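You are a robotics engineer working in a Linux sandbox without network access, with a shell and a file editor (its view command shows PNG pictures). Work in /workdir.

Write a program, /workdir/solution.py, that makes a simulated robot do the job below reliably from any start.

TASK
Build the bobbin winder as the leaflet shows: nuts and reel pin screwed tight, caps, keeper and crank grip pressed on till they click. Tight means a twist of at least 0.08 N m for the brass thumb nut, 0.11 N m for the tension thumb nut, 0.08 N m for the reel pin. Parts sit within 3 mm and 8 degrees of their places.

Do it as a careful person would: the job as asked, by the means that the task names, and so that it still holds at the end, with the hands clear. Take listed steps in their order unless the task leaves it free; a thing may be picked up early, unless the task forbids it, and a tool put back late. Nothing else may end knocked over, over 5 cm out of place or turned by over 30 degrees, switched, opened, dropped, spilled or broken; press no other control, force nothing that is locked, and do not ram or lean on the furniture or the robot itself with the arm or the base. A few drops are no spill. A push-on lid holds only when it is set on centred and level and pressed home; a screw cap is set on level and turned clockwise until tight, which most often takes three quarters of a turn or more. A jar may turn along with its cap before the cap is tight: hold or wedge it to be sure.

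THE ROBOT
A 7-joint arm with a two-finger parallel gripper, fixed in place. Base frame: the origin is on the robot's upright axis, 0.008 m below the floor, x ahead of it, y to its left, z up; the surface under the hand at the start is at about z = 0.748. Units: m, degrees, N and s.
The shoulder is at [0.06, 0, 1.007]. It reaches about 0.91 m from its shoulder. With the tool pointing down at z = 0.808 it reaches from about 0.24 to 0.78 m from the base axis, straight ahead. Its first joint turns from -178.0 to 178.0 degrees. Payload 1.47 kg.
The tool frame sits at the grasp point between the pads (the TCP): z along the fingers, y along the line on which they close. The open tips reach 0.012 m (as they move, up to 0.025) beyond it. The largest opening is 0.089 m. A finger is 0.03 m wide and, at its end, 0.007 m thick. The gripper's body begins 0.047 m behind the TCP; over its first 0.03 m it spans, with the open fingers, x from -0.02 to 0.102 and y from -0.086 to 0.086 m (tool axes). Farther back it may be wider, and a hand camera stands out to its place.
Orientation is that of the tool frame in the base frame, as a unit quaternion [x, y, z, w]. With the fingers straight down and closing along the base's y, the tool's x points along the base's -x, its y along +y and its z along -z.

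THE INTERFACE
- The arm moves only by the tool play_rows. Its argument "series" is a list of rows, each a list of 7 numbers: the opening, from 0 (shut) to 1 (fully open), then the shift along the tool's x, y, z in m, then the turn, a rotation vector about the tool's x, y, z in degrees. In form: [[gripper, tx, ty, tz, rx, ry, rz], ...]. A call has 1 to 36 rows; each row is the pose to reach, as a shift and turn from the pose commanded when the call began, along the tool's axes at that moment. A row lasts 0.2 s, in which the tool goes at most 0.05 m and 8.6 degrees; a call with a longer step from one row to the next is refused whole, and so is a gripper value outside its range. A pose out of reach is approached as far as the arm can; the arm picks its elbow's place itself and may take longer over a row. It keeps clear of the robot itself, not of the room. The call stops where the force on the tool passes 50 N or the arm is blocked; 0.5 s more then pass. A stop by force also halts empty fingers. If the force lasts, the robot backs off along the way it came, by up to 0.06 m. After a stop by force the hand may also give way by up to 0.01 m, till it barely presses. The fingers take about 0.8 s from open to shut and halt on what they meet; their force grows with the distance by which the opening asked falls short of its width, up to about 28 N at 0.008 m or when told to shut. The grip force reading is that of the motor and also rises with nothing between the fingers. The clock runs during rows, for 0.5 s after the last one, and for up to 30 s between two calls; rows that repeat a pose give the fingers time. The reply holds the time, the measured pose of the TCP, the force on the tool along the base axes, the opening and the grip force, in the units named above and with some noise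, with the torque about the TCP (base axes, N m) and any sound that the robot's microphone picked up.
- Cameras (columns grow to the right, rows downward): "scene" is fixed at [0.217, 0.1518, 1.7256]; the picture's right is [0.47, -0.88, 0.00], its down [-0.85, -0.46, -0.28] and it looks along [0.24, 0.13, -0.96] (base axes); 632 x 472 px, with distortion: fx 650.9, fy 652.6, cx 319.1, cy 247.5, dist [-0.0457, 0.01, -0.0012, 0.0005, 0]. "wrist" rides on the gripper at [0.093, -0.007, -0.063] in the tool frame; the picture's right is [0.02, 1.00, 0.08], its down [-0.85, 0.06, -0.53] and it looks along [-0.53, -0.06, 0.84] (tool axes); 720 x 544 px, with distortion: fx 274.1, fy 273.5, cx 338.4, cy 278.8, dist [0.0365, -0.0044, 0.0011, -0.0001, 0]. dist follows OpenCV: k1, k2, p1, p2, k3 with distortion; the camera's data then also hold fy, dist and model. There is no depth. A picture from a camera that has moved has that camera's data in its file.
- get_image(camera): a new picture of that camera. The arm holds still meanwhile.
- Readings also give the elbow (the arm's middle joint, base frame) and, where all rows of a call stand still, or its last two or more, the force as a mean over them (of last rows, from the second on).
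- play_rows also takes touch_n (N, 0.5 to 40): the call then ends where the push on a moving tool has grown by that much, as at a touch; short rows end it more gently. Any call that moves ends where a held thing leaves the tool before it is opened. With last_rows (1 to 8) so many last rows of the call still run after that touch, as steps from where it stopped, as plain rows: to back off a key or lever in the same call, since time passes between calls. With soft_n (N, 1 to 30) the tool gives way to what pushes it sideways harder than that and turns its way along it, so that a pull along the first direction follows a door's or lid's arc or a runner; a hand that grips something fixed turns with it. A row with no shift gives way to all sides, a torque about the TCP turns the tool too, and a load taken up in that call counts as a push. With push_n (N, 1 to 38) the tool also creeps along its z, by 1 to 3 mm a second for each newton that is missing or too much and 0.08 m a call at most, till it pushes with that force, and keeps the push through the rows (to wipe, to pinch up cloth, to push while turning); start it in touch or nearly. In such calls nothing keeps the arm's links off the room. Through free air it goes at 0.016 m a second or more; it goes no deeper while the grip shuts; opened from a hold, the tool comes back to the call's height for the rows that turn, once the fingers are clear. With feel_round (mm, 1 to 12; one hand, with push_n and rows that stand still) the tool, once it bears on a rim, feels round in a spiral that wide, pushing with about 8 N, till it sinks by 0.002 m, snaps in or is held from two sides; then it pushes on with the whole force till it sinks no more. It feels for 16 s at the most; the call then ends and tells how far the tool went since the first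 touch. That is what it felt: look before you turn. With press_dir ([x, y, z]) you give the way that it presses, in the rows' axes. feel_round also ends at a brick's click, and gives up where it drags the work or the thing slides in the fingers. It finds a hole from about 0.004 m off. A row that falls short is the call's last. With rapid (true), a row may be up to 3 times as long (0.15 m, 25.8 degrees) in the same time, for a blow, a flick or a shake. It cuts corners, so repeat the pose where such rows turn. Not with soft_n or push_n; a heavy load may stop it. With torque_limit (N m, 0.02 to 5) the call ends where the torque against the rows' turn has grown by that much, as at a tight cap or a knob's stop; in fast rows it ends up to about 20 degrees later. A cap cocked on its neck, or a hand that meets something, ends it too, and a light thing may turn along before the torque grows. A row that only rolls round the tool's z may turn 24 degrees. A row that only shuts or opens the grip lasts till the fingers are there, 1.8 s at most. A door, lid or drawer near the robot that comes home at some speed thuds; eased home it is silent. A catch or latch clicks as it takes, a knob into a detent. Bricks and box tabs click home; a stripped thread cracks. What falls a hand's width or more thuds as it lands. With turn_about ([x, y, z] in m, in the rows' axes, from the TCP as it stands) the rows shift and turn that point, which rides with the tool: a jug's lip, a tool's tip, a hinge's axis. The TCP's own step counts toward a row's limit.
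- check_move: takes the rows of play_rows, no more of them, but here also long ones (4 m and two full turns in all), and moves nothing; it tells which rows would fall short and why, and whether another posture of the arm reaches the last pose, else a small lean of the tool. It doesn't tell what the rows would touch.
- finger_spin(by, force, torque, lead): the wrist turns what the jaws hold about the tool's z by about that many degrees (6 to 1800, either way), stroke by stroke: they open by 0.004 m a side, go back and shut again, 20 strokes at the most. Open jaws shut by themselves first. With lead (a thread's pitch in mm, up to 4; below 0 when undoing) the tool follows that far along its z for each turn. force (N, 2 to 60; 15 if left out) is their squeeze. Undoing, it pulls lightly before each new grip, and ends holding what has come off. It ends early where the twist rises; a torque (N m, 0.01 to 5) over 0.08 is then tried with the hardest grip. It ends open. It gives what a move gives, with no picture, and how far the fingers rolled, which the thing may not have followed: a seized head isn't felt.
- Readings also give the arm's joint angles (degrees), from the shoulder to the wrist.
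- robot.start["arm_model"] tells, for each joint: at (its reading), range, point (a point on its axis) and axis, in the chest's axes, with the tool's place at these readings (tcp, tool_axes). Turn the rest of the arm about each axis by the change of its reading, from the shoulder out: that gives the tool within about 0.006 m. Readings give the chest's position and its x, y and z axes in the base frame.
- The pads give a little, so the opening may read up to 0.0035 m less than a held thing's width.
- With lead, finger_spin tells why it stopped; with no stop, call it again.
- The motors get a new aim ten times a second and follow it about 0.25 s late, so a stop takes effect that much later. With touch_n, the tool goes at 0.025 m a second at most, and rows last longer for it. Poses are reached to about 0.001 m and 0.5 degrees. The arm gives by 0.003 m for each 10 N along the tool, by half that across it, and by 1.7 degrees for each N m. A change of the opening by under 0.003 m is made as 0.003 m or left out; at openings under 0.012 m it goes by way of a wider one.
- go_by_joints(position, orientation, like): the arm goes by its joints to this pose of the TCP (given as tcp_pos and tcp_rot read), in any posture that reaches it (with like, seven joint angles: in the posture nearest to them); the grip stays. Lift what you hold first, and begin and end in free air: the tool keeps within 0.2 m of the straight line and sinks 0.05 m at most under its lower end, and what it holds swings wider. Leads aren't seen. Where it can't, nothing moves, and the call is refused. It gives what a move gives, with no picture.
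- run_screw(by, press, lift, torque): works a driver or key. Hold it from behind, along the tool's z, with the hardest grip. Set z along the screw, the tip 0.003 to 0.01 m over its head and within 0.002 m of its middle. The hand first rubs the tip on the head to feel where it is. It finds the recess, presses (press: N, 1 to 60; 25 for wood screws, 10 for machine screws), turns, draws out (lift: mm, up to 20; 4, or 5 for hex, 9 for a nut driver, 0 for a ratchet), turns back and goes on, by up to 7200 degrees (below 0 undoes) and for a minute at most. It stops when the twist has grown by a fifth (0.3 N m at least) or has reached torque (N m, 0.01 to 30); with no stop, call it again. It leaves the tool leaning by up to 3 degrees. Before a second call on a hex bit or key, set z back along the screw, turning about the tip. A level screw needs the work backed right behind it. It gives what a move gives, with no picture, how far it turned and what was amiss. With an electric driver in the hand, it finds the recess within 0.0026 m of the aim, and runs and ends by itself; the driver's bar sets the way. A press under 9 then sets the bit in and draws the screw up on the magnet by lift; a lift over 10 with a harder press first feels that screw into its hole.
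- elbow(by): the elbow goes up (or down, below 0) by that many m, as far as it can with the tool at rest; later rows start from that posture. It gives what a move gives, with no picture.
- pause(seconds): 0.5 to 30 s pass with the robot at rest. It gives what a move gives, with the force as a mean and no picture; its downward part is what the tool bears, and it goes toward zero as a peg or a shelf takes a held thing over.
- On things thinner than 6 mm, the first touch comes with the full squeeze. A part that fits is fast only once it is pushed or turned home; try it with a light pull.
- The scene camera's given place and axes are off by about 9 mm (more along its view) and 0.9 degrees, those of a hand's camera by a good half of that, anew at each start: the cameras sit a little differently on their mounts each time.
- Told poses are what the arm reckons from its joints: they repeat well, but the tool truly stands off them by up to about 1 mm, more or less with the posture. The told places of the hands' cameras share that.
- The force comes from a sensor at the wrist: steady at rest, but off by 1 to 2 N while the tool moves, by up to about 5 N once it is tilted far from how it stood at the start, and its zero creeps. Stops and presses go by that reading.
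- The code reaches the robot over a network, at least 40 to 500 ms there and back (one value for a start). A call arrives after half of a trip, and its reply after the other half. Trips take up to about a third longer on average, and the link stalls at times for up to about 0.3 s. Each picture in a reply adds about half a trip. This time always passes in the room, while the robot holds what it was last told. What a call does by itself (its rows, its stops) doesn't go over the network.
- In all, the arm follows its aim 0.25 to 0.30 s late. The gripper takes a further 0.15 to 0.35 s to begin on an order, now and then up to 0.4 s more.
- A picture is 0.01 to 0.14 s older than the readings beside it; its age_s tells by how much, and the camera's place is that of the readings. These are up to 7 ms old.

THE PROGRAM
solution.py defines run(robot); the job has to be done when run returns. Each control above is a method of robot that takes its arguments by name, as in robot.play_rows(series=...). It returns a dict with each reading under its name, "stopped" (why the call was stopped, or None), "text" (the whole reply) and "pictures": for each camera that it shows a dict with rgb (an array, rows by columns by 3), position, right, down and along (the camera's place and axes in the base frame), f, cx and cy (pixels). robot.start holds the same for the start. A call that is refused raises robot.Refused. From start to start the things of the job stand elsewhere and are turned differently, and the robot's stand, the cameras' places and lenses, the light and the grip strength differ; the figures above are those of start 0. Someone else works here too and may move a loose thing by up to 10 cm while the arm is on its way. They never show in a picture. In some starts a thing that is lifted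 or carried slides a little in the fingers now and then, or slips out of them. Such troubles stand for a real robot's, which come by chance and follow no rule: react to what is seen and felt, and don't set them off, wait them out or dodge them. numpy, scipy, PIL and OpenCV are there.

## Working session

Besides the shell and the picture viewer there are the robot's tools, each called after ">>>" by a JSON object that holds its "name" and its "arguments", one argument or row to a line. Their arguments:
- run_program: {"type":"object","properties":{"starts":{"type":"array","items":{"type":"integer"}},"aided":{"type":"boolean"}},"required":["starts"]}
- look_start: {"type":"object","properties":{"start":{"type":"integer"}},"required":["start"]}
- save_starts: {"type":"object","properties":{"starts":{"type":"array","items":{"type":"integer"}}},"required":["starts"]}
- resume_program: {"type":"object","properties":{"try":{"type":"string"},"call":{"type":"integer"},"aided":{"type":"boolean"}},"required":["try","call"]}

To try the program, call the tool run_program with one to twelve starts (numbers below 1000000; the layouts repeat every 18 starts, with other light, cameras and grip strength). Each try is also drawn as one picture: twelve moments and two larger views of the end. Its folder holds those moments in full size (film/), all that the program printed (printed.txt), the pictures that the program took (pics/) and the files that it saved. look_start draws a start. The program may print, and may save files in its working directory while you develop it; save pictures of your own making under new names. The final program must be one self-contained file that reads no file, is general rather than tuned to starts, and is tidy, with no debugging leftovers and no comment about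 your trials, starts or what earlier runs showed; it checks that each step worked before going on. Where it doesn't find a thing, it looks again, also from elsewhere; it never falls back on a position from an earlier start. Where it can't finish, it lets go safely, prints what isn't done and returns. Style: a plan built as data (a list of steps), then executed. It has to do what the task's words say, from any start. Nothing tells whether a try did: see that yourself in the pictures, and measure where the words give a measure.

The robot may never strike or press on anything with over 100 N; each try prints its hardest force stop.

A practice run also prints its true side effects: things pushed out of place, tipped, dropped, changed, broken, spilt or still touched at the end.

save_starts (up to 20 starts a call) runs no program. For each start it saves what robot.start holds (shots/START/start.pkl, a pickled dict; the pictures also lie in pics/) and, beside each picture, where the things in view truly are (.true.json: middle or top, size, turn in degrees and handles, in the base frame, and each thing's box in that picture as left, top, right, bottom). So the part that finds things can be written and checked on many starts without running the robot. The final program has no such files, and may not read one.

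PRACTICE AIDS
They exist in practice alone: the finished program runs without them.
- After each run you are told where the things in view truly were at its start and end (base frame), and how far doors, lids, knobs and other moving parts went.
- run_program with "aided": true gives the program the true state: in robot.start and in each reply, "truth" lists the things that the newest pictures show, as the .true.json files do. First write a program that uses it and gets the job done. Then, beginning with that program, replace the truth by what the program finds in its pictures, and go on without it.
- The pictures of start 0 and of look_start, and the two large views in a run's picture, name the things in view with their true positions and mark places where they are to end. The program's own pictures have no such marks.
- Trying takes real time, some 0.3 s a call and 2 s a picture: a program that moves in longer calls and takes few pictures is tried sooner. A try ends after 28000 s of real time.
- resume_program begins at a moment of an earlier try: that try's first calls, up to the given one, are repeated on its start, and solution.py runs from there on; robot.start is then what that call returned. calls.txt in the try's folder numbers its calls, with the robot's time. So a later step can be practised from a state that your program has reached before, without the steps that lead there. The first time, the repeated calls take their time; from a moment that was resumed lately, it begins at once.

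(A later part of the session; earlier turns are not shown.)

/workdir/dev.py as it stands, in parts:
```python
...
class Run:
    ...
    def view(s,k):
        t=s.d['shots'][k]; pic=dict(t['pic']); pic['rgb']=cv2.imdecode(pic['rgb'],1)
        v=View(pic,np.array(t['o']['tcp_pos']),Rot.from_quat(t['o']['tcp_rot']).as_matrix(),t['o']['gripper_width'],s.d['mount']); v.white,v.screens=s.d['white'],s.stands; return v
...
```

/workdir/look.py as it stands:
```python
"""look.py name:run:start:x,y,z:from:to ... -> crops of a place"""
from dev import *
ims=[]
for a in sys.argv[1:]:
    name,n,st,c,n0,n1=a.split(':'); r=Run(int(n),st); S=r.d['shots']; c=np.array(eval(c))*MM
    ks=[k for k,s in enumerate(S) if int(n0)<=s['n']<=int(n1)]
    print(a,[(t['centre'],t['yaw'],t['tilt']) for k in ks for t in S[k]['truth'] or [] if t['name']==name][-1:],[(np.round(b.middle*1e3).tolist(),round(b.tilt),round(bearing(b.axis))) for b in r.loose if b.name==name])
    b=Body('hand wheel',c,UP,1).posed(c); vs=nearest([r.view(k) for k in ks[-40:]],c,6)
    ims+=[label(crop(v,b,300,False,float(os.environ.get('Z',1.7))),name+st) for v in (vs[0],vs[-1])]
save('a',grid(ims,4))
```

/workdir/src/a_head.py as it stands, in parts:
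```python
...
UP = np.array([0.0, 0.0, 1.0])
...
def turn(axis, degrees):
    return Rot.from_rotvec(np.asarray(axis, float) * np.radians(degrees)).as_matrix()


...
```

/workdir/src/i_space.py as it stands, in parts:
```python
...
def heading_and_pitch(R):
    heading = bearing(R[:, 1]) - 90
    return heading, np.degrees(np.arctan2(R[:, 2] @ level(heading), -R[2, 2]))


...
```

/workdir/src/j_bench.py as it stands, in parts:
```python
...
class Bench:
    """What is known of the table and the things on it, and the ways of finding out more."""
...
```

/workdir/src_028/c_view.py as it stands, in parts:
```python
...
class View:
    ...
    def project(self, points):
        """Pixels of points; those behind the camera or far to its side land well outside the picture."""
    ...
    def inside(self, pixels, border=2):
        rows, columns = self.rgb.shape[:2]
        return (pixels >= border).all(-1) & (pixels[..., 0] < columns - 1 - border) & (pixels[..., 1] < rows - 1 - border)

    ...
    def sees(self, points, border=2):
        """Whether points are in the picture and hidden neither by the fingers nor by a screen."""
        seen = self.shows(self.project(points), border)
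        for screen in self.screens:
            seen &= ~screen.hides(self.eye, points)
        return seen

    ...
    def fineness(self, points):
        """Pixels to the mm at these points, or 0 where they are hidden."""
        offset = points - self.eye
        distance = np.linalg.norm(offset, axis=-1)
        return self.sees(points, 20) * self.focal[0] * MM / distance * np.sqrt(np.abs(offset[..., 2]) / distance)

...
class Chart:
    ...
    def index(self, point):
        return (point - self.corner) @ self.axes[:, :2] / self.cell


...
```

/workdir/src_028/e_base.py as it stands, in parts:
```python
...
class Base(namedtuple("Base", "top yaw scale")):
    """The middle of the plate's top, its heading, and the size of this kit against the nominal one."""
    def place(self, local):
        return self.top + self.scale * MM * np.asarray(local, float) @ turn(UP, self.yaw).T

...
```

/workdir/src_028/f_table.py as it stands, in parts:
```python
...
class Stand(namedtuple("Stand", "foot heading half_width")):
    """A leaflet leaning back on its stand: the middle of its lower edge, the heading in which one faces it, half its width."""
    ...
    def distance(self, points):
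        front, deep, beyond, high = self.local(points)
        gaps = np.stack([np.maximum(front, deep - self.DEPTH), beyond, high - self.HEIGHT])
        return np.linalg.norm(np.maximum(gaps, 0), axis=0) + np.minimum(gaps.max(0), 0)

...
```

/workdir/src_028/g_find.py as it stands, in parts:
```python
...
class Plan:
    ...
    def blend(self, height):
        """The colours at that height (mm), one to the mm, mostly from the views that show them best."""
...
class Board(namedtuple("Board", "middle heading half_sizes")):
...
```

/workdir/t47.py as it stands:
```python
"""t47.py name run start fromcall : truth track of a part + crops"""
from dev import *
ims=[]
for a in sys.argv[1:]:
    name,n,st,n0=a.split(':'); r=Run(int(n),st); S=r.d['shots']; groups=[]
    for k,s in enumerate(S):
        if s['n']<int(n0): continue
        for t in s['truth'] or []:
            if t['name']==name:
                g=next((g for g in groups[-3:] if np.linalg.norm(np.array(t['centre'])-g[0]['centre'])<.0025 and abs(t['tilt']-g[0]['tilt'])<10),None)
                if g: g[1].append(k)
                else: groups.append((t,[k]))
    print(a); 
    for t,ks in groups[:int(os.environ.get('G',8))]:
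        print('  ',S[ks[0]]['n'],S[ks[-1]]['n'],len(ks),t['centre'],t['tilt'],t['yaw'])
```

```bash
cd /workdir; cat src/g_find.py
```

```text
# ---- Finding the parts ----

# Bounds on hue (degrees), saturation, and brightness against the paper's: nothing fits outside the outer two of four.
ANY = (-999, -998, 998, 999)
FINISHES = {
    "white": (ANY, (-1, 0, 0.16, 0.32), (0.35, 0.65, 8, 9)),
    "steel": (ANY, (-1, 0, 0.14, 0.30), (0.25, 0.42, 8, 9)),
    "grey": (ANY, (-1, 0, 0.20, 0.45), ANY),
    "black": (ANY, (-1, 0, 0.24, 0.42), (-1, 0, 0.45, 0.70)),
    "bore": (ANY, ANY, (-1, 0, 0.35, 0.75)),
    "brass": ((28, 36, 50, 58), (0.45, 0.62, 8, 9), ANY),
    "orange": ((-16, -6, 19, 25), (0.40, 0.55, 8, 9), ANY),
    "red": ((-27, -17, 14, 22), (0.40, 0.55, 8, 9), ANY),
    "green": ((120, 138, 170, 186), (0.10, 0.25, 8, 9), ANY),
    "blue": ((195, 205, 231, 243), (0.30, 0.50, 8, 9), ANY),
    "purple": ((237, 252, 296, 316), (0.05, 0.18, 8, 9), ANY),
    "timber": ((8, 18, 45, 55), (0.15, 0.28, 8, 9), ANY),
    "wood": ((13, 20, 36, 43), (0.26, 0.37, 0.64, 0.76), (0.18, 0.32, 8, 9)),
    "solid wood": ((13, 20, 36, 43), (0.20, 0.32, 0.64, 0.76), (0.15, 0.28, 8, 9)),
}
# The outline by which a part is spotted, as (radius, height, finish): when upright, and when it lies on its side.
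OUTLINES = {
    "spacer collar": ((7, 7.9, "white"), (6, 4, "white")),
    "spindle pulley": ((8.9, 11.8, "brass"), (7.5, 6, "brass")),
    "idler wheel": ((18, 8, "orange"), (18, 5, "orange")),
    "hand wheel": ((29.4, 10, "green"), (29.4, 5, "green")),
    "idler cap": ((6.8, 11, "red"), (6.5, 6, "red")),
    "brass thumb nut": ((8.9, 10.7, "brass"), (7, 5.4, "brass")),
    "crank grip": ((6.8, 24, "wood"), (7, 12.8, "wood")),
    "bobbin": ((10.2, 11.7, "steel"), (7, 5.8, "purple")),
    "bobbin keeper": ((6.3, 12, "white"), (6.5, 6.5, "white")),
    "tension disc": ((12, 1.5, "steel"), (12, 1.5, "steel")),
    "tension spring": ((6.3, 11.8, "steel"), (6, 5.9, "steel")),
    "tension thumb nut": ((10.95, 11, "black"), (8, 5.5, "black")),
    "reel pin": ((7.9, 16.4, "steel"), (3, 46.4, "steel")),
    "felt washer": ((13.9, 3.9, "red"), (13.9, 2, "red")),
    "thread reel": ((16, 46.8, "white"), (15, 23.4, "purple")),
    "reel cap": ((9.8, 11, "blue"), (8, 6, "blue")),
    "pin holder": ((9.3, 7.5, "wood"), (8, 4, "wood")),
}
# The lengths of the parts that look like rods when they lie.
RODS = {"crank grip": 25.7, "reel pin": 60, "thread reel": 46.8}
SMOOTH_CAPS = ("idler cap", "bobbin keeper", "reel cap")
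CAPS = SMOOTH_CAPS + ("crank grip",)
EITHER_WAY_UP = ("spacer collar", "brass thumb nut", "bobbin", "tension disc", "tension spring", "tension thumb nut",
                 "felt washer", "thread reel")
BOARD = 5.5
COILS = 4.85
HOLDERS = {"tension disc": (13.0,), "felt washer": (13.0,), "reel pin": ()}
Sighting = namedtuple("Sighting", "score body")


def in_hsv(colours):
    hsv = cv2.cvtColor(np.reshape(colours, (-1, 1, 3)).astype(np.float32), cv2.COLOR_RGB2HSV).reshape(np.shape(colours))
    hsv[..., 0] = (hsv[..., 0] + 40) % 360 - 40
    return hsv


def likeness(hsv, finish):
    """How well colours fit a finish, from 0 to 1."""
    match = np.ones(hsv.shape[:-1], np.float32)
    for channel, bounds in enumerate(FINISHES[finish]):
        if bounds is not ANY:
            match *= np.interp(hsv[..., channel], bounds, (0, 1, 1, 0))
    return match


def best_views(views, point, count=4):
    """The views that show a point in the finest detail."""
    fineness = np.array([view.fineness(point[None])[0] for view in views])
    return [views[k] for k in np.argsort(-fineness)[:count] if fineness[k] > 0.35 * fineness.max()]


def edge_agreement(view, points, tangents, shifts):
    """How well the picture's edges run along these, in their weakest quarters above all."""
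    pixels, normals = view.across(points, tangents)
    x, y = normals.T
    xx, xy, yy = np.moveaxis(view.slopes(points + shifts[:, None]), -1, 0)
    along = ((x * x - y * y) * (xx - yy) + 4 * x * y * xy) / (xx + yy + 0.12)
    spread = np.linalg.svd(pixels - pixels.mean(0), full_matrices=False)[0]
    quarter = np.round(bearing(spread.T) / 90) % 4
    return np.exp(np.mean([np.log(np.maximum(along[:, quarter == k].mean(1), 0.03)) for k in set(quarter)], 0))


def coil_agreement(view, spring, shifts):
    """How plainly the shading of a spring that is seen from its side comes and goes with its coils."""
    along, angles = np.linspace(0, 1, 24)[:, None], np.arange(-45, 46, 15)
    spokes = np.array([level(angle) for angle in angles]) @ spring.seen_from(view.eye)[0].T
    points = spring.foot + spring.radius * spokes + spring.height * along[..., None] * spring.axis
    shade = np.log(view.sample(view.project(points + shifts[:, None, None])).sum(-1) + 30)
    shade -= ndimage.gaussian_filter1d(shade, 2.5, axis=1)
    wave = np.exp(2j * np.pi * (COILS * along - angles / 360))
    return ramp(np.abs((shade * wave).mean((1, 2))) / (shade.std((1, 2)) + 0.02), 0.08, 0.45)


def colour_agreement(view, body, shifts):
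    """For each shift of a body, how well the picture's colours fit the finishes of its faces."""
    points, faces = body.faces(view.eye)
    finishes = np.array(body.shape.finishes)[faces]
    if body.name == "reel pin" and body.tilt > 45:
        finishes = np.where(finishes == "chrome", "steel", "chrome")
    told = view.sees(points) & (finishes != "chrome")
    if not told.any():
        return np.zeros(len(shifts))
    hsv = in_hsv(view.sample(view.project(points[told] + shifts[:, None])) / view.white)
    hsv[:, ~np.isin(finishes[told], ("black", "bore")), 2] /= view.shade
    matches = [likeness(hsv[:, finishes[told] == finish], finish) for finish in set(finishes[told])]
    match = np.average([m.mean(1) for m in matches], 0, [np.sqrt(m.shape[1]) for m in matches])
    if body.name in SMOOTH_CAPS and body.axis @ unit(view.eye - body.middle) > 0.5:
        axes = body.seen_from(view.eye)[0]
        crown = body.foot + body.height * body.axis + 2 * MM * np.array([level(a) for a in range(0, 360, 45)]) @ axes.T
        rough = view.slopes(crown + shifts[:, None]) @ [1, 0, 1]
        match *= (0.4 / (rough + 0.4)).mean(1)
    return match


def agreement(views, body, shifts=np.zeros((1, 3))):
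    """For each shift of a body, how well its edges and its colours agree with the pictures, from 0 to 1."""
    edge, colour, total = np.zeros(len(shifts)), np.zeros(len(shifts)), 1e-6
    for view in views:
        points, tangents = body.edges(view.eye)
        seen = view.sees(points)
        if seen.sum() >= 8:
            weight = seen.mean() ** 2
            if body.name == "tension spring" and 60 < body.tilt < 120:
                edge += weight * coil_agreement(view, body, shifts)
            else:
                edge += weight * edge_agreement(view, points[seen], tangents[seen], shifts)
            colour += weight * colour_agreement(view, body, shifts)
            total += weight
    return edge * colour / total ** 2


class Plan:
    """A region as seen from straight above, blended from all views, in focus at any chosen height."""

    def __init__(self, views, middle, heading, half_sizes, allowed, ground):
        self.views, self.allowed, self.ground, self.layers = views, allowed, ground, {}
        self.coarse = Chart(middle, heading, half_sizes, 8 * MM)
        self.size = tuple(8 * n for n in self.coarse.shape[::-1])

    def point(self, index):
        return self.coarse.point((np.asarray(index) - 3.5) / 8)

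    def grounded(self, sighting):
        """Marks a sighting down if its part would be inside something, or would float or be sunk wherever the edges lie."""
        points, free = sighting.body.hull(), self.allowed(sighting.body.middle)
        gap = np.clip(0, *((points[:, 2] - self.ground(points, margin)).min() for margin in (4 * MM, -5 * MM)))
        return sighting._replace(score=sighting.score * (0.4 + 0.6 * free * ramp(abs(gap), 3.5 * MM, 2 * MM)))

    def relief(self, body):
        """From 0 to 1, how clearly the views differ on the ground that a body would hide in some of them."""
        views, points = best_views(self.views, body.middle), body.middle + lattice(*[np.arange(-24, 25, 1.5)] * 2, [0])
        points[:, 2] = self.ground(points)
        seen = sum(view.sees(points) for view in views) == len(views)
        hidden = sum(body.hides(view.eye, points) for view in views)
        never, at_times = seen & (hidden == 0), seen & (hidden > 0) & (hidden < len(views))
        if not (np.any(never) and np.any(at_times)):
            return 0.3
        shades = np.log(np.array([view.from_above(points)[0] for view in views]) + 10)
        spread = np.linalg.norm(np.ptp(shades - shades[:, never].mean(1, keepdims=True), axis=0), axis=-1)
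        return ramp(np.median(spread[at_times]) - 1.5 * np.median(spread[never]), 0.0, 0.2)

    def blend(self, height):
        """The colours at that height (mm), one to the mm, mostly from the views that show them best."""
        points, colours, total = self.coarse.points + height * MM * UP, 0.0, 1e-9
        for view in self.views:
            weight = cv2.erode(view.fineness(points).astype(np.float32), np.ones((3, 3))) ** 4
            weight, pixels = (cv2.resize(m, self.size) for m in (weight, view.project(points).astype(np.float32)))
            colours = colours + weight[..., None] * cv2.remap(view.rgb, pixels, None, cv2.INTER_LINEAR)
            total = total + weight[..., None]
        return colours / total

    def layer(self, height):
        """Colours, and the strength and direction of edges, at that height (mm)."""
        height = 2 * round(height / 2)
        if height not in self.layers:
            colours = self.blend(height)
            xx, xy, yy = np.moveaxis(slopes_of(colours), -1, 0)
            edges = np.stack([xx - yy, 2 * xy]) / (xx + yy + 0.06)
            self.layers[height] = in_hsv(colours / self.views[0].white).astype(np.float16), edges.astype(np.float16)
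        return [stored.astype(np.float32) for stored in self.layers[height]]

    def discs(self, radius, height, finish):
        """How much each place looks like the middle of a disc of that radius (mm), height and finish."""
        hsv, edges = self.layer(height)
        y, x = np.indices((2 * int(radius) + 5,) * 2) - int(radius) - 2.0
        r, angle = np.hypot(x, y), np.arctan2(y, x)
        rim, face = ramp(np.abs(r - radius), 1.2, 0), 1.0 * (r < radius - 0.3) * (r > min(0.72 * radius, radius - 1.3))
        roundness = sum(cv2.filter2D(edge, -1, rim * wave(2 * angle) / rim.sum())
                        for edge, wave in zip(edges, (np.cos, np.sin)))
        return np.maximum(roundness, 0) * cv2.filter2D(likeness(hsv, finish), -1, face / face.sum())

    def blots(self, radius, height, finish):
        """How much each place looks like the middle of a blot of about that radius (mm), at that height and of that finish."""
        match = likeness(self.layer(height)[0], finish)
        return cv2.GaussianBlur(match, (0, 0), 0.5 * radius) - 1.2 * cv2.GaussianBlur(match, (0, 0), 1.2 * radius)

    def rods(self, length, radius, height, finish):
        """How much each place looks like the middle of a lying rod of that size (mm), height and finish."""
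        hsv, edges = self.layer(height)
        y, x = np.indices((int(length) // 2 * 2 + 11,) * 2) - int(length) // 2 - 5.0
        best = 0.0
        for angle in np.radians(np.arange(0, 180, 260 / length)):
            across, along = x * np.cos(angle) + y * np.sin(angle), y * np.cos(angle) - x * np.sin(angle)
            aligned = edges[0] * float(np.cos(2 * angle)) + edges[1] * float(np.sin(2 * angle))
            sides = [ramp(np.abs(sign * across - radius), 1.4, 0) * (np.abs(along) < 0.4 * length) for sign in (-1, 1)]
            ends = [-ramp(np.abs(sign * along - length / 2), 2.2, 0) * (np.abs(across) < 0.6 * radius) for sign in (-1, 1)]
            found = [np.maximum(cv2.filter2D(aligned, -1, line / np.abs(line).sum()), 0.02) for line in sides + ends]
            best = np.maximum(best, found[0] * found[1] * np.sqrt(found[2] * found[3]))
        return np.cbrt(best) * cv2.blur(likeness(hsv, finish), (int(1.5 * radius),) * 2)

    @cached_property
    def mat(self):
        """A mask of the blue mat, on which the parts of another job lie."""
        blue = (likeness(self.layer(2)[0], "blue") > 0.3).astype(np.uint8)
        outlines = cv2.findContours(blue, cv2.RETR_EXTERNAL, cv2.CHAIN_APPROX_SIMPLE)[0]
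        patches = [np.int32(cv2.boxPoints(cv2.minAreaRect(outline))) for outline in outlines if cv2.contourArea(outline) > 1500]
        return cv2.drawContours(0 * blue, patches, -1, 1, cv2.FILLED)

    def peaks(self, pattern, radius, heights, finish):
        """The places that look most like a pattern (discs, blots or rods) at any of the heights, the best first."""
        best = np.max([pattern(radius, height, finish) for height in heights], 0) * (1 - 0.7 * self.mat)
        spots = np.argwhere((best == cv2.dilate(best, np.ones((11, 11)))) & (best > 0.015))
        places = self.point(spots[np.argsort(-best[tuple(spots.T)])])
        return places[self.allowed(places)]


class Board(namedtuple("Board", "middle heading half_sizes")):
    def beyond(self, points):
        """How far points lie outside the board, as seen from above."""
        return (np.abs((points - self.middle) @ turn(UP, self.heading))[..., :2] - self.half_sizes).max(-1)


def find_boards(plan):
    """The two boards, told by their grain, which runs across the table's, and then by their edges."""
    colours = plan.blend(BOARD)
    xx, _, yy = np.moveaxis(cv2.blur(slopes_of(cv2.GaussianBlur(colours, (0, 0), 1.2)), (7, 7)), -1, 0)
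    grain = ((xx - yy) / (xx + yy + 1e-4) + 1) * likeness(in_hsv(colours / plan.views[0].white), "timber")
    image = np.dstack([np.sqrt(colours + 10), 0.6 * grain])
    fill, boards = cv2.blur(grain, (125, 290), borderType=cv2.BORDER_CONSTANT), []
    for _ in range(2):
        middle, fits = np.array(np.unravel_index(fill.argmax(), fill.shape)), []
        fill[:, max(middle[1] - 200, 0):middle[1] + 200] = -9
        offsets = np.moveaxis(np.mgrid[-190:191, -95:96], 0, -1)
        for yaw in np.arange(-12, 12.1, 0.5):
            index = (middle + offsets @ turn(UP, yaw)[:2, :2].T)[..., ::-1].astype(np.float32)
            patch = cv2.remap(image, index, None, cv2.INTER_LINEAR)
            sides, score = [], 0.0
            for profile, sizes in ((np.median(patch[:, 45:-45], 1), (260, 325)), (np.median(patch[65:-65], 0), (112, 145))):
                step = np.sqrt(np.linalg.norm(ndimage.gaussian_filter1d(profile, 1.2, axis=0, order=1), axis=1))
                onset = np.clip(15 * ndimage.gaussian_filter1d(profile[:, 3], 8, order=1), -0.4, 0.4)
                pairs = np.tril(np.triu((step * onset)[:, None] - step * onset, sizes[0]), sizes[1])
                sides.append(np.array(np.unravel_index(pairs.argmax(), pairs.shape)) - len(step) // 2)
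                score += pairs.max() / sizes[0]
            centre = plan.point(middle + turn(UP, yaw)[:2, :2] @ np.mean(sides, 1))
            fits.append((score, Board(centre, bearing(plan.coarse.axes[:, 0]) + yaw, np.ptp(sides, axis=1) * MM / 2)))
        boards.append(max(fits, key=lambda fit: fit[0])[1])
    return boards


def lattice(*stations):
    """All the points with these coordinates, given in mm."""
    return np.array(list(itertools.product(*stations)), float) * MM


def slide(views, body, shifts):
    """The best of these shifts of a body."""
    rates = agreement(views, body, shifts)
    return Sighting(rates.max(), body.posed(body.middle + shifts[rates.argmax()]))


def settle(views, body, turning=0.0):
    """Fits a roughly placed body to the pictures and rates it."""
    views = best_views(views, body.middle)
    across = np.linalg.svd(body.axis[None])[2][1:]
    body = fit_body(views, body, np.eye(3) * MM, turning * across if turning else ())
    return Sighting(agreement(views, body)[0], body)


def signs_of_hole(views, cap):
    """Above 0 if the pictures show a dark hole in a cap's foot, below 0 if they show none, and 0 if they don't show it."""
    total, weights = 0.0, 0.1
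    for view in views:
        axes, eye = cap.seen_from(view.eye)
        weight = (ramp(unit(eye)[2], -0.2, -0.7) * view.fineness(cap.foot[None])[0]) ** 2
        spots = cap.foot + lattice(np.linspace(-1.5, 1.5, 5), np.linspace(-1, 1, 5), [0]) @ axes.T
        left, middle, right = (view.from_above(spots + side * MM * axes[:, 1])[0].sum(1) + 10 for side in (-4, 0, 4))
        total, weights = total + weight * (0.65 - (middle / np.minimum(left, right)).min()), weights + weight
    return total / weights


def signs_of_seam(views, grip):
    """How much the crank grip's wood changes its shade where its hole ends inside."""
    changes = [0.0]
    for view in best_views(views, grip.middle):
        arc = np.array([level(angle) for angle in range(-50, 51, 10)]) @ grip.seen_from(view.eye)[0].T * grip.radius
        below, above = (np.log(view.from_above(grip.at(height) + arc)[0] + 10) for height in (14.3, 17.7))
        changes.append(np.linalg.norm(above - below, axis=1).mean())
    return np.mean(changes)


def hole_end_first(views, cap):
    """Turns a cap round unless its foot is the end with the hole."""
    lying_grip = cap.name == "crank grip" and 45 < cap.tilt < 135
    return max(cap, cap.flipped(), key=lambda way: signs_of_hole(views, way) + (lying_grip and signs_of_seam(views, way)))


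def spot_upright(plan, name, scale, count):
    """Looks at so many of the likeliest places for a part that stands."""
    radius, height, finish = OUTLINES[name][0]
    supports = scale * np.array((0, BOARD) + HOLDERS.get(name, ()))
    tries = []
    for place in plan.peaks(plan.discs, scale * radius, scale * height + np.r_[supports, scale * PLATE[2]], finish)[:count]:
        ground = (plan.ground(place) - place[2]) / MM
        shifts = lattice(np.arange(-4.5, 4.6, 1.5), np.arange(-4.5, 4.6, 1.5), [ground] if ground > 2 * BOARD else supports)
        tries.append(slide(best_views(plan.views, place), Body(name, place, UP, scale), shifts))
    sightings = [settle(plan.views, body) for score, body in tries if score > 0.1]
    return sightings if name in (*HOLDERS, "pin holder") else [plan.grounded(sighting) for sighting in sightings]


def spot_fallen(plan, name, scale, places, tilts):
    """Looks at these places for a part that lies or leans."""
    height = OUTLINES[name][1][1]
    corners, sightings = SHAPES[name].corners - [0, height], []
    for place in places:
        views, tries = best_views(plan.views, place, 3), []
        grounds = (plan.ground(place + lattice((-8, 8), (-8, 8), [0])) - place[2]) / MM
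        rises = np.unique(np.linspace(min(grounds), max(grounds), 3))
        shifts = lattice(np.arange(-9, 9.1, 1.5), np.arange(-3, 3.1, 1.5), rises)
        for tilt, yaw in itertools.product(np.radians(tilts), range(0, 360, 5 if name == "reel pin" else 20)):
            if yaw == 0 or np.sin(tilt) > 0.05:
                axis = np.cos(tilt) * UP + np.sin(tilt) * level(yaw)
                rest = (corners @ [np.sin(tilt), -np.cos(tilt)]).max()
                body = Body(name, place + scale * MM * (rest * UP - height * axis), axis, scale)
                tries.append(slide(views, body, shifts @ turn(UP, yaw).T))
        tries.sort(key=lambda sighting: -sighting.score)
        sightings += [settle(plan.views, body, 0.1 * (body.tilt < 179)) for _, body in tries[:4]]
    return [plan.grounded(sighting) for sighting in sightings]


def share_out(sightings, wanted, least=0.15):
    """Gives each wanted name a place of its own, so that the sum of the scores is the highest."""
    places = []
    for sighting in sorted(sightings, key=lambda s: -s.score * np.sqrt(s.body.radius)):
        body = sighting.body
        place = next((p for p in places if apart(p[0].body.middle, body.middle) < 0.8 * (p[0].body.radius + body.radius)), None)
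        if place:
            place.append(sighting)
        elif sighting.score > least:
            places.append([sighting])
    table = [[max((s for s in place if s.body.name == name), key=lambda s: s.score, default=Sighting(0.0, None))
              for place in places] for name in wanted]
    scores = np.array([[s.score for s in row] for row in table]).reshape(len(wanted), len(places))
    return [table[i][j] for i, j in zip(*linear_sum_assignment(scores ** 2, maximize=True)) if scores[i, j] > least]
```

```bash
cd /workdir; cat src/j_bench.py
```

```text
# ---- Keeping track of the table ----

ROUGH_TABLE = 0.748
# A height of the TCP over the table at which the fingers pass over every part.
HIGH = 0.125
# The score from which a sighting needs no second look.
SURE = 0.4
NUDGES = lattice(np.arange(-2, 2.1), np.arange(-2, 2.1), [0])
# Places to take pictures of, behind and left of the middle of the leaflet's lower edge.
SURVEY = [(-0.30, -0.24), (-0.17, -0.24), (-0.05, -0.24), (0.06, -0.28), (-0.05, -0.08), (-0.17, -0.08), (-0.30, -0.08),
          (-0.30, 0.08), (-0.17, 0.08), (-0.05, 0.08), (0.06, 0.26), (-0.05, 0.24), (-0.17, 0.24), (-0.30, 0.24)]
# The tilts at which parts come to rest, besides upright.
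TILTS = {"crank grip": (90, 180), "idler cap": (45, 90, 180), "bobbin keeper": (45, 90, 180), "reel cap": (25, 90, 180),
         "hand wheel": (7, 15, 162), "idler wheel": (15, 90, 165, 180), "spindle pulley": (25, 90, 110),
         "reel pin": (90, 95, 101), "tension disc": (20, 40), "felt washer": (20, 40), "thread reel": (15, 90)}
# Views of the base for calibrating the camera: heading against the base's bearing, pitch, outward shift and height.
CALIBRATION_VIEWS = [(-20, 0, -0.04, 0.22), (-75, 0, -0.03, 0.16), (-170, 0, -0.08, 0.17), (75, 0, -0.03, 0.16),
                     (20, 25, -0.04, 0.15), (20, -20, -0.03, 0.18)]


class Bench:
    """What is known of the table and the things on it, and the ways of finding out more."""

    def __init__(self, arm):
        self.arm, self.mount, self.white = arm, np.zeros(6), np.full(3, 160.0)
        self.base, self.stands, self.boards, self.pedestals = None, [], [], []
        self.loose, self.missing, self.built, self.views, self.in_vain = [], [], [], [], []

    def look(self):
        view = self.arm.picture(self.mount)
        view.white, view.screens = self.white, self.stands
        return view

    def assembly(self, base=None):
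        """The posts, and the parts built onto them so far."""
        base = base or self.base
        return [Body(name, base.place(local), UP, base.scale) for name, local in [*POSTS.items(), *self.built]]

    def ground(self, points, margin=MM):
        """The height of the table, a board or the plate under these points."""
        rise = PLATE[2] * (self.base.beyond(points) < margin)
        for board in self.boards:
            rise = np.maximum(rise, BOARD * (board.beyond(points) < margin))
        return self.base.table + rise * MM * self.base.scale

    def space(self, ignored=None, added=()):
        """The room that the known things leave to the hand."""
        points = [self.base.place(lattice(np.linspace(-110, 110, 38), np.linspace(-42, 42, 15), [-4]) / MM)]
        for body in [*self.assembly(), *self.loose, *self.pedestals, *added]:
            if body is not ignored:
                points.append(body.hull())
        for wheel in (body for body in self.loose if body.name == "hand wheel" and body is not ignored):
            points.append([wheel.at(26) + 0.8 * wheel.radius * level(angle) for angle in range(0, 360, 10)])
        return Space(self.arm, self.stands, self.base.table, self.ground, np.vstack(points))

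    def find_base(self):
        """Looks round for the winder's base, calibrates the camera on it, and finds the leaflet behind it."""
        for toward in (0, 40, -40, 20, -20):
            self.arm.swing_to(0.38 * level(toward) + 1.05 * UP, toward - 20)
            views = [self.look()]
            middle = 0.5 * level(toward) + (ROUGH_TABLE + 0.01) * UP
            base = spot_base(views[0], middle, (0.45, 0.55), range(0, 180, 3), (0.92, 1, 1.08))
            if base is None:
                continue
            for heading, pitch, outward, height in CALIBRATION_VIEWS:
                ahead = bearing(base.top)
                self.arm.swing_to(np.r_[base.top[:2], ROUGH_TABLE + height] + outward * level(ahead), ahead + heading, pitch)
                views.append(self.look())
            base, mount, agreeing = calibrate(views, base)
            leaflet = find_leaflet(views, base) if (agreeing > 50).sum() >= 5 else None
            if leaflet:
                break
        else:
            raise Trouble("the winder's base and its leaflet were not found")
        self.mount, self.white = mount, paper_colour(views, leaflet)
        self.stands += [leaflet] + find_neighbours(views, leaflet)
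        for view in views:
            view.white = self.white
        self.base = self.right_way_round(views[1:], base)

    def right_way_round(self, views, base):
        """The base, turned end for end if its posts fit the pictures better so."""
        return max(base, base._replace(yaw=base.yaw + 180),
                   key=lambda way: sum(agreement(views, body)[0] for body in self.assembly(way)))

    def feel_plate(self):
        """Touches the plate, and sets the heights that the camera gives by it."""
        self.arm.grip(0.012)
        space, spot = self.space(), self.base.place(BARE_PLATE[0])
        poses = [(spot + (tip_reach(self.arm.width) + 0.010) * UP, facing(heading)) for heading in range(0, 360, 10)]
        pose = space.pick_of(poses, finger_boxes(self.arm.width), least=0.005)
        if pose:
            self.arm.follow(space.route(pose, space.table + HIGH))
            self.arm.creep(pose[0] - 0.018 * UP, pose[1], 3, MM)
            error = self.arm.tcp[2] - tip_reach(self.arm.width) - spot[2]
            if self.arm.stopped and abs(error) < 0.004:
                self.mount[2] -= error
                self.base = self.base._replace(top=self.base.top + error * UP)
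                self.stands[:] = [stand._replace(foot=stand.foot + error * UP) for stand in self.stands]

    def view_of(self, target, distance, heading=None, slant=18):
        """Takes a picture of a place, if the hand can get there; as far as may be, toward that heading and at that slant."""
        space, now = self.space(), heading_and_pitch(self.arm.tool)[0]
        options = np.array(list(itertools.product(range(0, 360, 15), (0, -20, -40, 20), (6, 18, 33), (0, 0.03, 0.06, 0.12))))
        toward, pitch, angle, further = options.T
        R = np.array([facing(*angles) for angles in options[:, :2]])
        sight = np.column_stack([-np.tan(np.radians(angle)), 0 * angle, 1 + 0 * angle]) * (distance + further[:, None])
        p = target - (R @ (sight + self.arm.camera)[..., None])[..., 0]
        q, fine = space.postures(p, R)
        fine &= p[:, 2] > space.table + (0.045 if self.boards else HIGH - 0.012)
        costs = (np.abs(wrap(toward - now)) / 200 if heading is None else np.abs(wrap(toward - heading)) / 25)
        costs += space.awkwardness(q, 1.0) + np.abs(pitch) / 15 + np.abs(angle + pitch - slant) / 30 + further / 0.04
        fingers = finger_boxes(self.arm.width)
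        fingers[:3, 0, 1] *= -1  # Nothing may stand between the fingers either.
        order = np.flatnonzero(fine)[np.argsort(costs[fine])]
        roomy = (k for k in order if space.clearance(p[[k]], R[[k]], fingers)[0] > 0.014)
        for k in itertools.islice(roomy, 3):
            way = space.route((p[k], R[k]), space.table + HIGH - 0.012)
            if way:
                return [self.look()] if self.arm.play(self.arm.through(way)) else []
        return []

    def views_round(self, target, distance, headings):
        return [view for heading in headings for view in self.view_of(target, distance, heading, 33)]

    def survey(self):
        """Pictures of the whole table, from above the tallest of the parts."""
        return [view for deep, along in SURVEY for view in self.view_of(self.stands[0].place(deep, along), 0.18)]

    def follow_base(self, views):
        """Takes up small shifts of the base; tells whether it is still about where it was."""
        screened = [view.past(self.assembly()) for view in views]
        base, _, agreeing = fit_base(screened, self.base, 3, (6, 3, 2))
        if sum(trace_gold_line(view, base, 2)[0][SHORT_SIDES].sum() for view in screened) < 12:
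            base = self.slid_lengthwise(views, base)
        if agreeing.max(initial=0) < 30 or apart(base.top, self.base.top) > 0.006:
            return False
        self.base = base
        return True

    def slid_lengthwise(self, views, base):
        """The base, slid along itself till what stands on it fits the pictures; for when they don't show its ends."""
        shifts, bodies = np.outer(np.arange(-8, 8.1, 0.25) * MM, level(base.yaw)), self.assembly(base)
        scores = -np.linalg.norm(shifts, axis=1)
        for view, body in itertools.product(views, bodies):
            points, tangents = body.edges(view.eye)
            seen = view.past([other for other in bodies if other is not body]).sees(points)
            if seen.sum() >= 8:
                scores += seen.sum() * edge_agreement(view, points[seen], tangents[seen], shifts)
        return base._replace(top=base.top + shifts[scores.argmax()])

    def find_base_again(self):
        """Looks from high up for a base that has been moved."""
        for distance, half_size in ((0.20, 0.25), (0.30, 0.35)):
            for view in self.view_of(self.base.top, distance, self.base.yaw + 90) or self.view_of(self.base.top, distance):
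                yaws = self.base.yaw + np.arange(-90, 90, 3)
                base = spot_base(view, self.base.top, (half_size,) * 2, yaws, [self.base.scale])
                if base:
                    base = fit_base([view], base._replace(top=np.r_[base.top[:2], self.base.top[2]]), 3)[0]
                    self.base = self.right_way_round([view], base)
                    return
        raise Trouble("the base was not found again")

    def unclaimed(self, points):
        """Whether nothing that is known stands at these points."""
        return np.all([stand.distance(points) > 2 * MM for stand in self.stands]
                      + [apart(points, body.middle) > body.radius + MM for body in self.assembly() + self.loose], 0)

    def plan(self, middle, half_sizes):
        on_table = np.r_[middle[:2], self.base.table]
        return Plan(self.views, on_table, self.stands[0].heading, half_sizes, self.unclaimed, self.ground)

    def sightings(self, plan, names, count):
        """Places where these parts may be. One that seems to stand may lie there; any other is sought in all poses."""
        scale = self.base.scale
        sightings = [sighting for name in set(names) for sighting in spot_upright(plan, name, scale, count)]
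        standing = [body for _, body in share_out(sightings, names, SURE)
                    if "wood" not in body.shape.finishes and not self.on_an_edge(body)]
        for body in standing:
            lying = spot_fallen(plan, body.name, scale, [np.r_[body.middle[:2], self.base.table]], [90])
            sightings += [Sighting(0.87 * score, other) for score, other in lying if 70 < other.tilt < 110]
        for name in set(names) - {"pin holder"}:
            if names.count(name) > sum(body.name == name for body in standing):
                radius, _, finish = OUTLINES[name][1]
                heights = scale * (min(radius, 15) + np.array([-3, 0, BOARD, PLATE[2]]))
                for pattern in (plan.discs, partial(plan.rods, scale * RODS[name]) if name in RODS else plan.blots):
                    places = [place for place in plan.peaks(pattern, scale * radius, heights, finish)
                              if all(apart(place, body.middle) > body.radius + 2 * MM for body in standing)]
                    sightings += spot_fallen(plan, name, scale, places[:(count + 1) // 2], TILTS.get(name, (20, 45, 90)))
        return [Sighting(score * (0.3 + 1.2 * plan.relief(body) if self.like_its_ground(body) else 1), body)
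                for score, body in sightings
                if score > SURE or sum(apart(body.middle, place) < 0.012 for place in self.in_vain) < 2]

    def like_its_ground(self, body):
        """Whether a part is of wood and on wood, whose grain may pass for it."""
        return body.name == "crank grip" and self.base.beyond(body.middle) > -body.radius

    def on_an_edge(self, body):
        return any(-3 * MM < raised.beyond(body.middle) < body.radius + MM for raised in [self.base, *self.boards])

    def take_stock(self, plan):
        """Finds the missing parts in a plan, with a closer look wherever there is doubt."""
        sightings, visited = self.sightings(plan, self.missing, 14 if len(self.missing) > 3 else 6), []
        for _ in range(14):
            found = share_out(sightings, self.missing)
            weakest = {name: min([s.score for s in found if s.body.name == name], default=0) for name in self.missing}
            rivals = [s for s in sightings if s.score > max(0.7 * weakest[s.body.name], 0.1)
                      and all(apart(s.body.middle, body.middle) > body.radius + 0.012 for _, body in found)]
            doubts = [s for s in found if s.score < SURE or s.body.tilt > 0 or self.on_an_edge(s.body)
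                      or len(best_views(self.views, s.body.middle)) < 2]
            doubts = [body for _, body in doubts + sorted(rivals, key=lambda s: -s.score)
                      if body.name != "pin holder" and all(apart(body.middle, place) > 0.015 for place in visited)]
            if not doubts:
                break
            place, way = doubts[0].middle, bearing(doubts[0].axis) if doubts[0].tilt > 60 else self.stands[0].heading + 90
            self.loose, known = self.loose + [body for _, body in found], self.loose
            try:
                self.views += self.views_round(place, 0.11, (way, way + 180))
            finally:
                self.loose = known
            visited.append(place)
            names = {body.name for _, body in sightings if apart(body.middle, place) < 0.015}
            names |= {name for name, score in weakest.items() if score < SURE}
            sightings = [s for s in sightings if apart(s.body.middle, place) >= 0.015] + [
                s for name in names for s in self.sightings(self.plan(place, (0.05, 0.05)), [name], 3)
                if apart(s.body.middle, place) < 0.015]
        for _, body in share_out(sightings, self.missing, 0.2):
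            self.missing.remove(body.name)
            self.loose.append(self.at_rest(body))
        self.missing = [name for name in self.missing if name != "pin holder"]

    def at_rest(self, body):
        """Tidies a sighting: which way up the part is, and just what it stands on."""
        if body.name in EITHER_WAY_UP and body.tilt > 90:
            body = body.flipped()
        if body.name in CAPS:
            body = hole_end_first(self.views, body)
        if body.radius * np.radians(body.tilt) > 1.2 * MM:
            return body._replace(by_shaft=body.name == "reel pin")
        levels = self.base.table + MM * body.scale * np.array((0, BOARD, *HOLDERS.get(body.name, ())))
        if self.base.beyond(body.middle) < 0:
            levels = self.base.top[2:]
        foot = np.r_[body.middle[:2], levels[np.abs(levels - body.foot[2]).argmin()]]
        return fit_body(best_views(self.views, foot), body._replace(foot=foot, axis=UP), np.eye(3)[:2] * MM)

    def lose(self, body):
        self.missing += [other.name for other in self.loose if other is body]
        self.loose = [other for other in self.loose if other is not body]

    def search(self, near=None):
        """Takes new pictures, round a place or of the whole table, and sets right what is known of the loose parts."""
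        if near is None:
            self.views, plan_area = self.survey(), (self.stands[0].place(-0.11, 0), (0.27, 0.40))
        else:
            near = np.r_[near[:2], self.base.table]
            places = [near + 0.06 * level(self.stands[0].heading + angle) for angle in (45, 135, 225, 315)]
            self.views, plan_area = [view for place in places for view in self.view_of(place, 0.18)], (near, (0.15, 0.15))
        self.follow_base(self.views)
        for body in list(self.loose):
            views = best_views(self.views, body.middle)
            if len(views) > 1 and body.name != "pin holder" and slide(views, body, NUDGES).score < 0.12:
                self.lose(body)
        plan = self.plan(*plan_area)
        self.boards = self.boards or find_boards(plan)
        self.take_stock(plan)

    def crank_heading(self, views, wheel, name="crank pin"):
        """The way from the wheel's middle to its crank pin, or to the grip on it."""
        throws = CRANK_THROW * MM * wheel.scale * np.array([level(angle) for angle in range(0, 360, 2)]).reshape(-1, 9, 3)
        score, pin = max((slide(views, Body(name, wheel.at(10) + arc[4], UP, wheel.scale), arc - arc[4]) for arc in throws),
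                         key=lambda sighting: sighting.score)
        if score < 0.07:
            raise Trouble(f"the {name} was not seen")
        way = bearing(pin.foot - wheel.foot)
        return bearing(fit_body(views, pin, [level(way + 90) * MM]).foot - wheel.foot)

    def free_spots(self, near, radius, pale):
        """Flat, open places on and between the boards, the handiest first. A pale part shows best on the winder's plate."""
        ends, ahead = [board.middle for board in self.boards], level(self.stands[0].heading)
        spots = (np.linspace(*ends, 30)[:, None] + np.outer(np.linspace(-0.11, 0.11, 15), ahead)).reshape(-1, 3)
        room = np.min([self.base.beyond(spots), self.stands[0].distance(spots) - 0.02]
                      + [np.abs(board.beyond(spots)) + 0.004 for board in self.boards]
                      + [apart(spots, body.middle) - body.radius for body in self.loose + self.pedestals], 0) - radius
        spots[:, 2] = self.ground(spots)
        order = np.argsort(apart(spots, near) + 0.5 * np.abs(apart(spots, 0) - 0.5) + 0.3 * ramp(room, 0.04, 0.01))
        on_plate = [spot for spot in self.base.place(BARE_PLATE)
                    if pale and all(apart(spot, body.middle) > body.radius + 0.025 for body in self.loose)]
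        spots = spots[order][room[order] > 0.015][:160]
        return on_plate + list(spots[::1 + len(spots) // 40])
```

```bash
cd /workdir; cat runs/034_start3042/printed.txt | cut -c1-200 | head -14; python3 t47.py "brass thumb nut:034:3042:0" | head; Z=4 python3 look.py "brass thumb nut:034:3042:444,605,753:0:420" >/dev/null 2>&1; cat t46.py
```

```text
missing ['brass thumb nut']
spacer collar: the spacer collar is no longer where it was
brass thumb nut: the brass thumb nut was not found
brass thumb nut: the brass thumb nut was not found
brass thumb nut: the brass thumb nut was not found
brass thumb nut: the brass thumb nut was not found
brass thumb nut: the brass thumb nut was not found
brass thumb nut: the brass thumb nut was not found
brass thumb nut: the brass thumb nut was not found
brass thumb nut: the brass thumb nut was not found
brass thumb nut: the brass thumb nut was not found
brass thumb nut: the brass thumb nut was not found
Stopped, since the brass thumb nut could not be fitted. Not fitted: brass thumb nut, idler cap, crank grip, bobbin, bobbin keeper, tension disc, tension disc, tension spring, tension thumb nut, reel p
brass thumb nut:034:3042:0
   2 780 331 [0.444, 0.605, 0.753] 0 -54.0
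"""t46.py name run start step x,y,z n0:n1:area ..."""
from dev import *
name,n,st,step,c,*sets=sys.argv[1:]; r=Run(int(n),st); w=r.d['states'][int(step)]; c=np.array(eval(c))*MM; S=r.d['shots']
for s in sets:
    n0,n1,area=map(int,s.split(':')); t=time.time()
    b=Bench(None); b.base,b.stands=Base(*w['base']),[Stand(*x) for x in w['stands']]; b.boards=[Board(*x) for x in w['boards']]; b.built=w['built']; b.loose=[Body(*t) for t in w['loose'] if t[0]!=name]
    b.views=[r.view(k) for k,x in enumerate(S) if n0<=x['n']<=n1]; plan=b.plan(b.on_table(-.11,0),(.27,.4)) if area else b.plan(c,(.15,.15))
    G=sorted(b.sightings(plan,[name],6),key=lambda s:-s.score)
    f=lambda G:[(round(float(s),2),np.round((B.middle-c)*1e3).tolist(),round(B.tilt),'rel%.1f agr%.2f col%s'%(plan.relief(B),agreement(best_views(b.views,B.middle),B)[0],np.array([colour_agreement(v,B,np.zeros((1,3)))[0] for v in best_views(b.views,B.middle)]))) for s,B in G[:2]]
    print(len(b.views),'%.0fs'%(time.time()-t),f([s for s in G if apart(s.body.middle,c)<.012]),'FALSE',f([s for s in G if apart(s.body.middle,c)>.012]))
    radius,height,finish=OUTLINES[name][0]; sc=b.base.scale
    P=plan.peaks(plan.discs,sc*radius,sc*(height+np.array([0,BOARD,PLATE[2]])),finish); print('  rank',np.flatnonzero(apart(P,c)<.006),len(P))
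    B=Body(name,c,UP,sc).posed(c); sg=settle(b.views,B); print('  truth',f([sg]))
    for v in best_views(b.views,c):
        p,fa=sg.body.faces(v.eye); h=in_hsv(v.sample(v.project(p))/v.white); print('    ',np.percentile(h,[10,50,90],axis=0).T.round(2).tolist())
```

View /workdir/v/a.png

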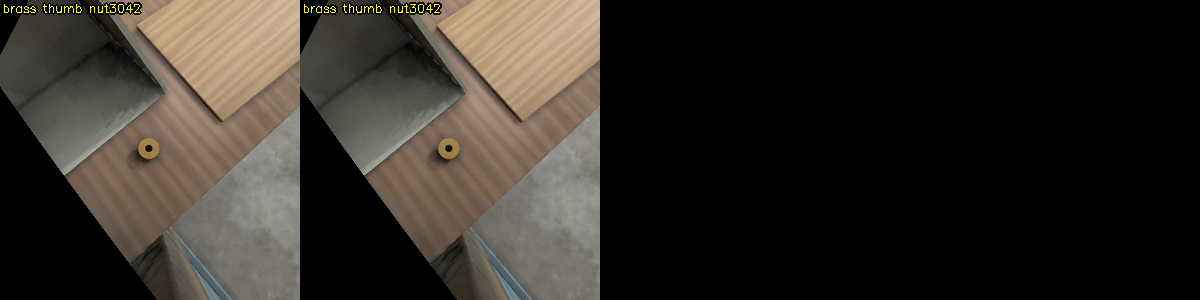

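```bash
cd /workdir; cat src/f_table.py; sed -i 's/b.on_table(-.11,0)/b.stands[0].place(-.11,0)/' t46.py; grep -n "PIC\|^#" runs/034_start3042/log.txt | sed -n 8,34p | tr '\n' ' ' | cut -c1-700; python3 - <<'E'
from dev import *
r=Run(34,'3042'); w=r.d['states'][1]; c=np.array([.444,.605,.753])
for s in w['stands']:
    s=Stand(*s); print(s, s.distance(c), (c-s.foot)@turn(UP,s.heading))
E
```

```text
# ---- Finding the leaflet ----

class Stand(namedtuple("Stand", "foot heading half_width")):
    """A leaflet leaning back on its stand: the middle of its lower edge, the heading in which one faces it, half its width."""
    LEAN, DEPTH, HEIGHT = np.radians(18.0), 0.145, 0.315

    def place(self, deep, along):
        """A point on the table, so far behind and left of the middle of the lower edge."""
        return self.foot + deep * level(self.heading) + along * level(self.heading + 90)

    def local(self, points):
        """How far points are in front of the sheet, behind its lower edge, beyond its sides, and above the table."""
        deep, along, high = np.moveaxis((points - self.foot) @ turn(UP, self.heading), -1, 0)
        return high * np.sin(self.LEAN) - deep * np.cos(self.LEAN), deep, np.abs(along) - self.half_width, high

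    def distance(self, points):
        front, deep, beyond, high = self.local(points)
        gaps = np.stack([np.maximum(front, deep - self.DEPTH), beyond, high - self.HEIGHT])
        return np.linalg.norm(np.maximum(gaps, 0), axis=0) + np.minimum(gaps.max(0), 0)

    def hides(self, eye, points):
        near, far = self.local(eye)[0], self.local(points)[0]
        share = np.abs(near) / (np.abs(near) + np.abs(far) + 1e-9)
        _, _, beyond, high = self.local(eye + share[..., None] * (points - eye))
        return (near * far < 0) & (beyond < 0) & (high < self.HEIGHT)


def paper_edges(views, middle, half_size):
    """A function that tells how strong a step from table to paper is along lines, given by heading, distances and stations."""
    chart = Chart(middle, 0.0, (half_size, half_size), 1.5 * MM)
    layers = []
    for view in views:
        colours, shown = view.from_above(chart.points)
        layers.append(np.ma.masked_array(colours.min(-1) - 0.5 * np.ptp(colours, axis=-1), ~shown))
    pale = np.ma.median(np.ma.stack(layers), 0).filled(np.nan)

    def steps(heading, ahead, along):
        line = middle + np.multiply.outer(ahead, level(heading))[..., None, :] + np.outer(along, level(heading + 90))
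        paper, wood = (ndimage.map_coordinates(pale, np.moveaxis(chart.index(line + d * level(heading)), -1, 0), order=1)
                       for d in (3 * MM, -3 * MM))
        return np.clip(np.nan_to_num(paper - wood), 0, None)

    return steps


def best_run(flags):
    """The ends of the stretch in which true flags outnumber false ones the most."""
    gain = np.cumsum(np.where(flags, 1, -1))
    return np.unravel_index(np.triu(gain[None] - gain[:, None]).argmax(), (len(gain),) * 2)


def find_leaflet(views, base):
    """The leaflet's lower edge: a long straight step from table to paper that all views put at the same place."""
    origin = np.r_[base.top[:2], base.table]
    steps = paper_edges(views, origin, 0.42)
    aheads, along = np.arange(0.05, 0.34, 2 * MM), np.arange(-0.25, 0.25, 5 * MM)
    headings = bearing(origin) + np.arange(-80, 80, 0.5)
    scores = np.array([np.sqrt(steps(heading, aheads, along)).mean(1) for heading in headings])
    i, j = np.unravel_index(ndimage.gaussian_filter(scores, 1).argmax(), scores.shape)
    along = np.arange(-0.34, 0.34, MM)
    step = steps(headings[i], aheads[j], along)
    first, last = along[list(best_run(step > 0.3 * np.percentile(step, 75)))]
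    if not 0.3 < last - first < 0.5:
        return None
    return Stand(origin + aheads[j] * level(headings[i]) + (first + last) / 2 * level(headings[i] + 90),
                 headings[i], (last - first) / 2)


def find_neighbours(views, leaflet):
    """Other leaflets that stand in line with this one."""
    stands = []
    for side in (-1, 1):
        outward = side * level(leaflet.heading + 90)
        middle = leaflet.foot + (leaflet.half_width + 0.24) * outward
        aheads, along = np.arange(-0.03, 0.03, 2 * MM), np.arange(-0.19, 0.19, MM)
        steps = paper_edges(views, middle, 0.2)(leaflet.heading, aheads, side * along)
        j = np.sqrt(steps).mean(1).argmax()
        first, last = along[list(best_run(steps[j] > 25))]
        if last - first > 0.08:
            stands.append(Stand(middle + aheads[j] * level(leaflet.heading) + (first + 0.25) * outward, leaflet.heading, 0.25))
    return stands


def paper_colour(views, leaflet):
    """The colour of the leaflet's margin, which serves as white."""
    margin = (leaflet.foot + 4 * MM * (UP + np.tan(Stand.LEAN) * level(leaflet.heading))
              + np.outer(np.linspace(-0.9, 0.9, 60) * leaflet.half_width, level(leaflet.heading + 90)))
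    return np.median(np.vstack([colours[shown & (colours.max(1) < 250)]
                                for colours, shown in (view.from_above(margin) for view in views)]), 0)
21:21 PIC 7 23:23 PIC 8 25:25 PIC 9 27:27 PIC 10 29:29 PIC 11 31:31 PIC 12 33:33 PIC 13 35:35 PIC 14 37:37 PIC 15 39:39 PIC 16 41:41 PIC 17 43:43 PIC 18 45:45 PIC 19 47:47 PIC 20 49:49 PIC 21 51:51 PIC 22 52:# found spacer collar [491.71 424.44 751.77] tilt 0 53:# found spacer collar [394.38 240.46 751.77] tilt 0 54:# found spacer collar [485.03 377.03 751.77] tilt 0 55:# found spindle pulley [325.3  232.19 764.23] tilt 0 56:# found hand wheel [348.52 512.34 763.5 ] tilt 0 57:# found idler wheel [379.21 446.31 760.61] tilt 0 58:# found idler cap [261.64 318.85 759.57] tilt 0 59:# found crank grip [614.23 279.69 755.1 ] tilt 88 60:# found bobbin [322.78 308.41 753.73] tilt 0 61:# found bobbin
Stand(foot=array([0.57, 0.4 , 0.75]), heading=np.float64(42.32667419802932), half_width=np.float64(0.2115000000000002)) 0.026693339553076206 [0.05 0.24 0.01]
Stand(foot=array([ 0.99, -0.07,  0.75]), heading=np.float64(42.32667419802932), half_width=0.25) 0.6206933395530767 [0.05 0.87 0.01]
```

```bash
cd /workdir; python3 t46.py "brass thumb nut" 34 3042 1 444,605,753 21:51:1 2>&1 | cut -c1-400
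```

```text
16 2s [] FALSE []
  rank [] 0
  truth [(0.67, [1.0, -0.0, -0.0], 0, 'rel0.3 agr0.67 col[0.83]')]
     [[31.06, 36.0, 36.94], [0.53, 0.62, 0.64], [0.31, 0.79, 0.84]]
```

```bash
cd /workdir; cat > t65.py <<'E'
from dev import *
r=Run(int(sys.argv[1]),sys.argv[2]); w=r.d['states'][1]; c=np.array([.444,.605,.753]); S=r.d['shots']
b=Bench(None); b.base,b.stands=Base(*w['base']),[Stand(*x) for x in w['stands']]; b.boards=[Board(*x) for x in w['boards']]
b.views=[r.view(k) for k,x in enumerate(S) if 7<=k<=20]
for v in b.views:
    if v.inside(v.project(c)): print(v.project(c),v.fineness(c[None]),v.sees(c[None]),v.eye,heading_and_pitch(v.tool))
plan=b.plan(b.stands[0].place(-.11,0),(.27,.4)); im=np.clip(plan.blend(10),0,255).astype(np.uint8)
i=plan.coarse.index(c)*8+3.5; cv2.circle(im,(int(i[1]),int(i[0])),20,(255,0,0),1); cv2.imwrite('v/a.png',im[::-1,::-1,::-1])
E
python3 t65.py 34 3042
```

```text
[432.33 532.14] [0.] [False] [ 0.51 -0.03  0.92] (np.float64(-269.67566740116314), np.float64(0.24334941767817453))
[497.55 507.15] [0.] [False] [0.61 0.06 0.92] (np.float64(89.83791901929587), np.float64(-0.16208098070544066))
[569.36 476.87] [0.] [False] [0.7  0.14 0.92] (np.float64(89.83774740601052), np.float64(-0.24323625569109064))
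[21.22  6.89] [0.] [False] [0.51 0.46 0.93] (np.float64(-134.8218295764148), np.float64(0.08806135855582065))
[398.56 159.92] [1.44] [ True] [0.44 0.64 0.93] (np.float64(-135.43941885611494), np.float64(0.21215022620462484))
[364.46  10.76] [0.] [ True] [0.4  0.58 0.93] (np.float64(-134.82207507693406), np.float64(-0.36152838370741075))
```

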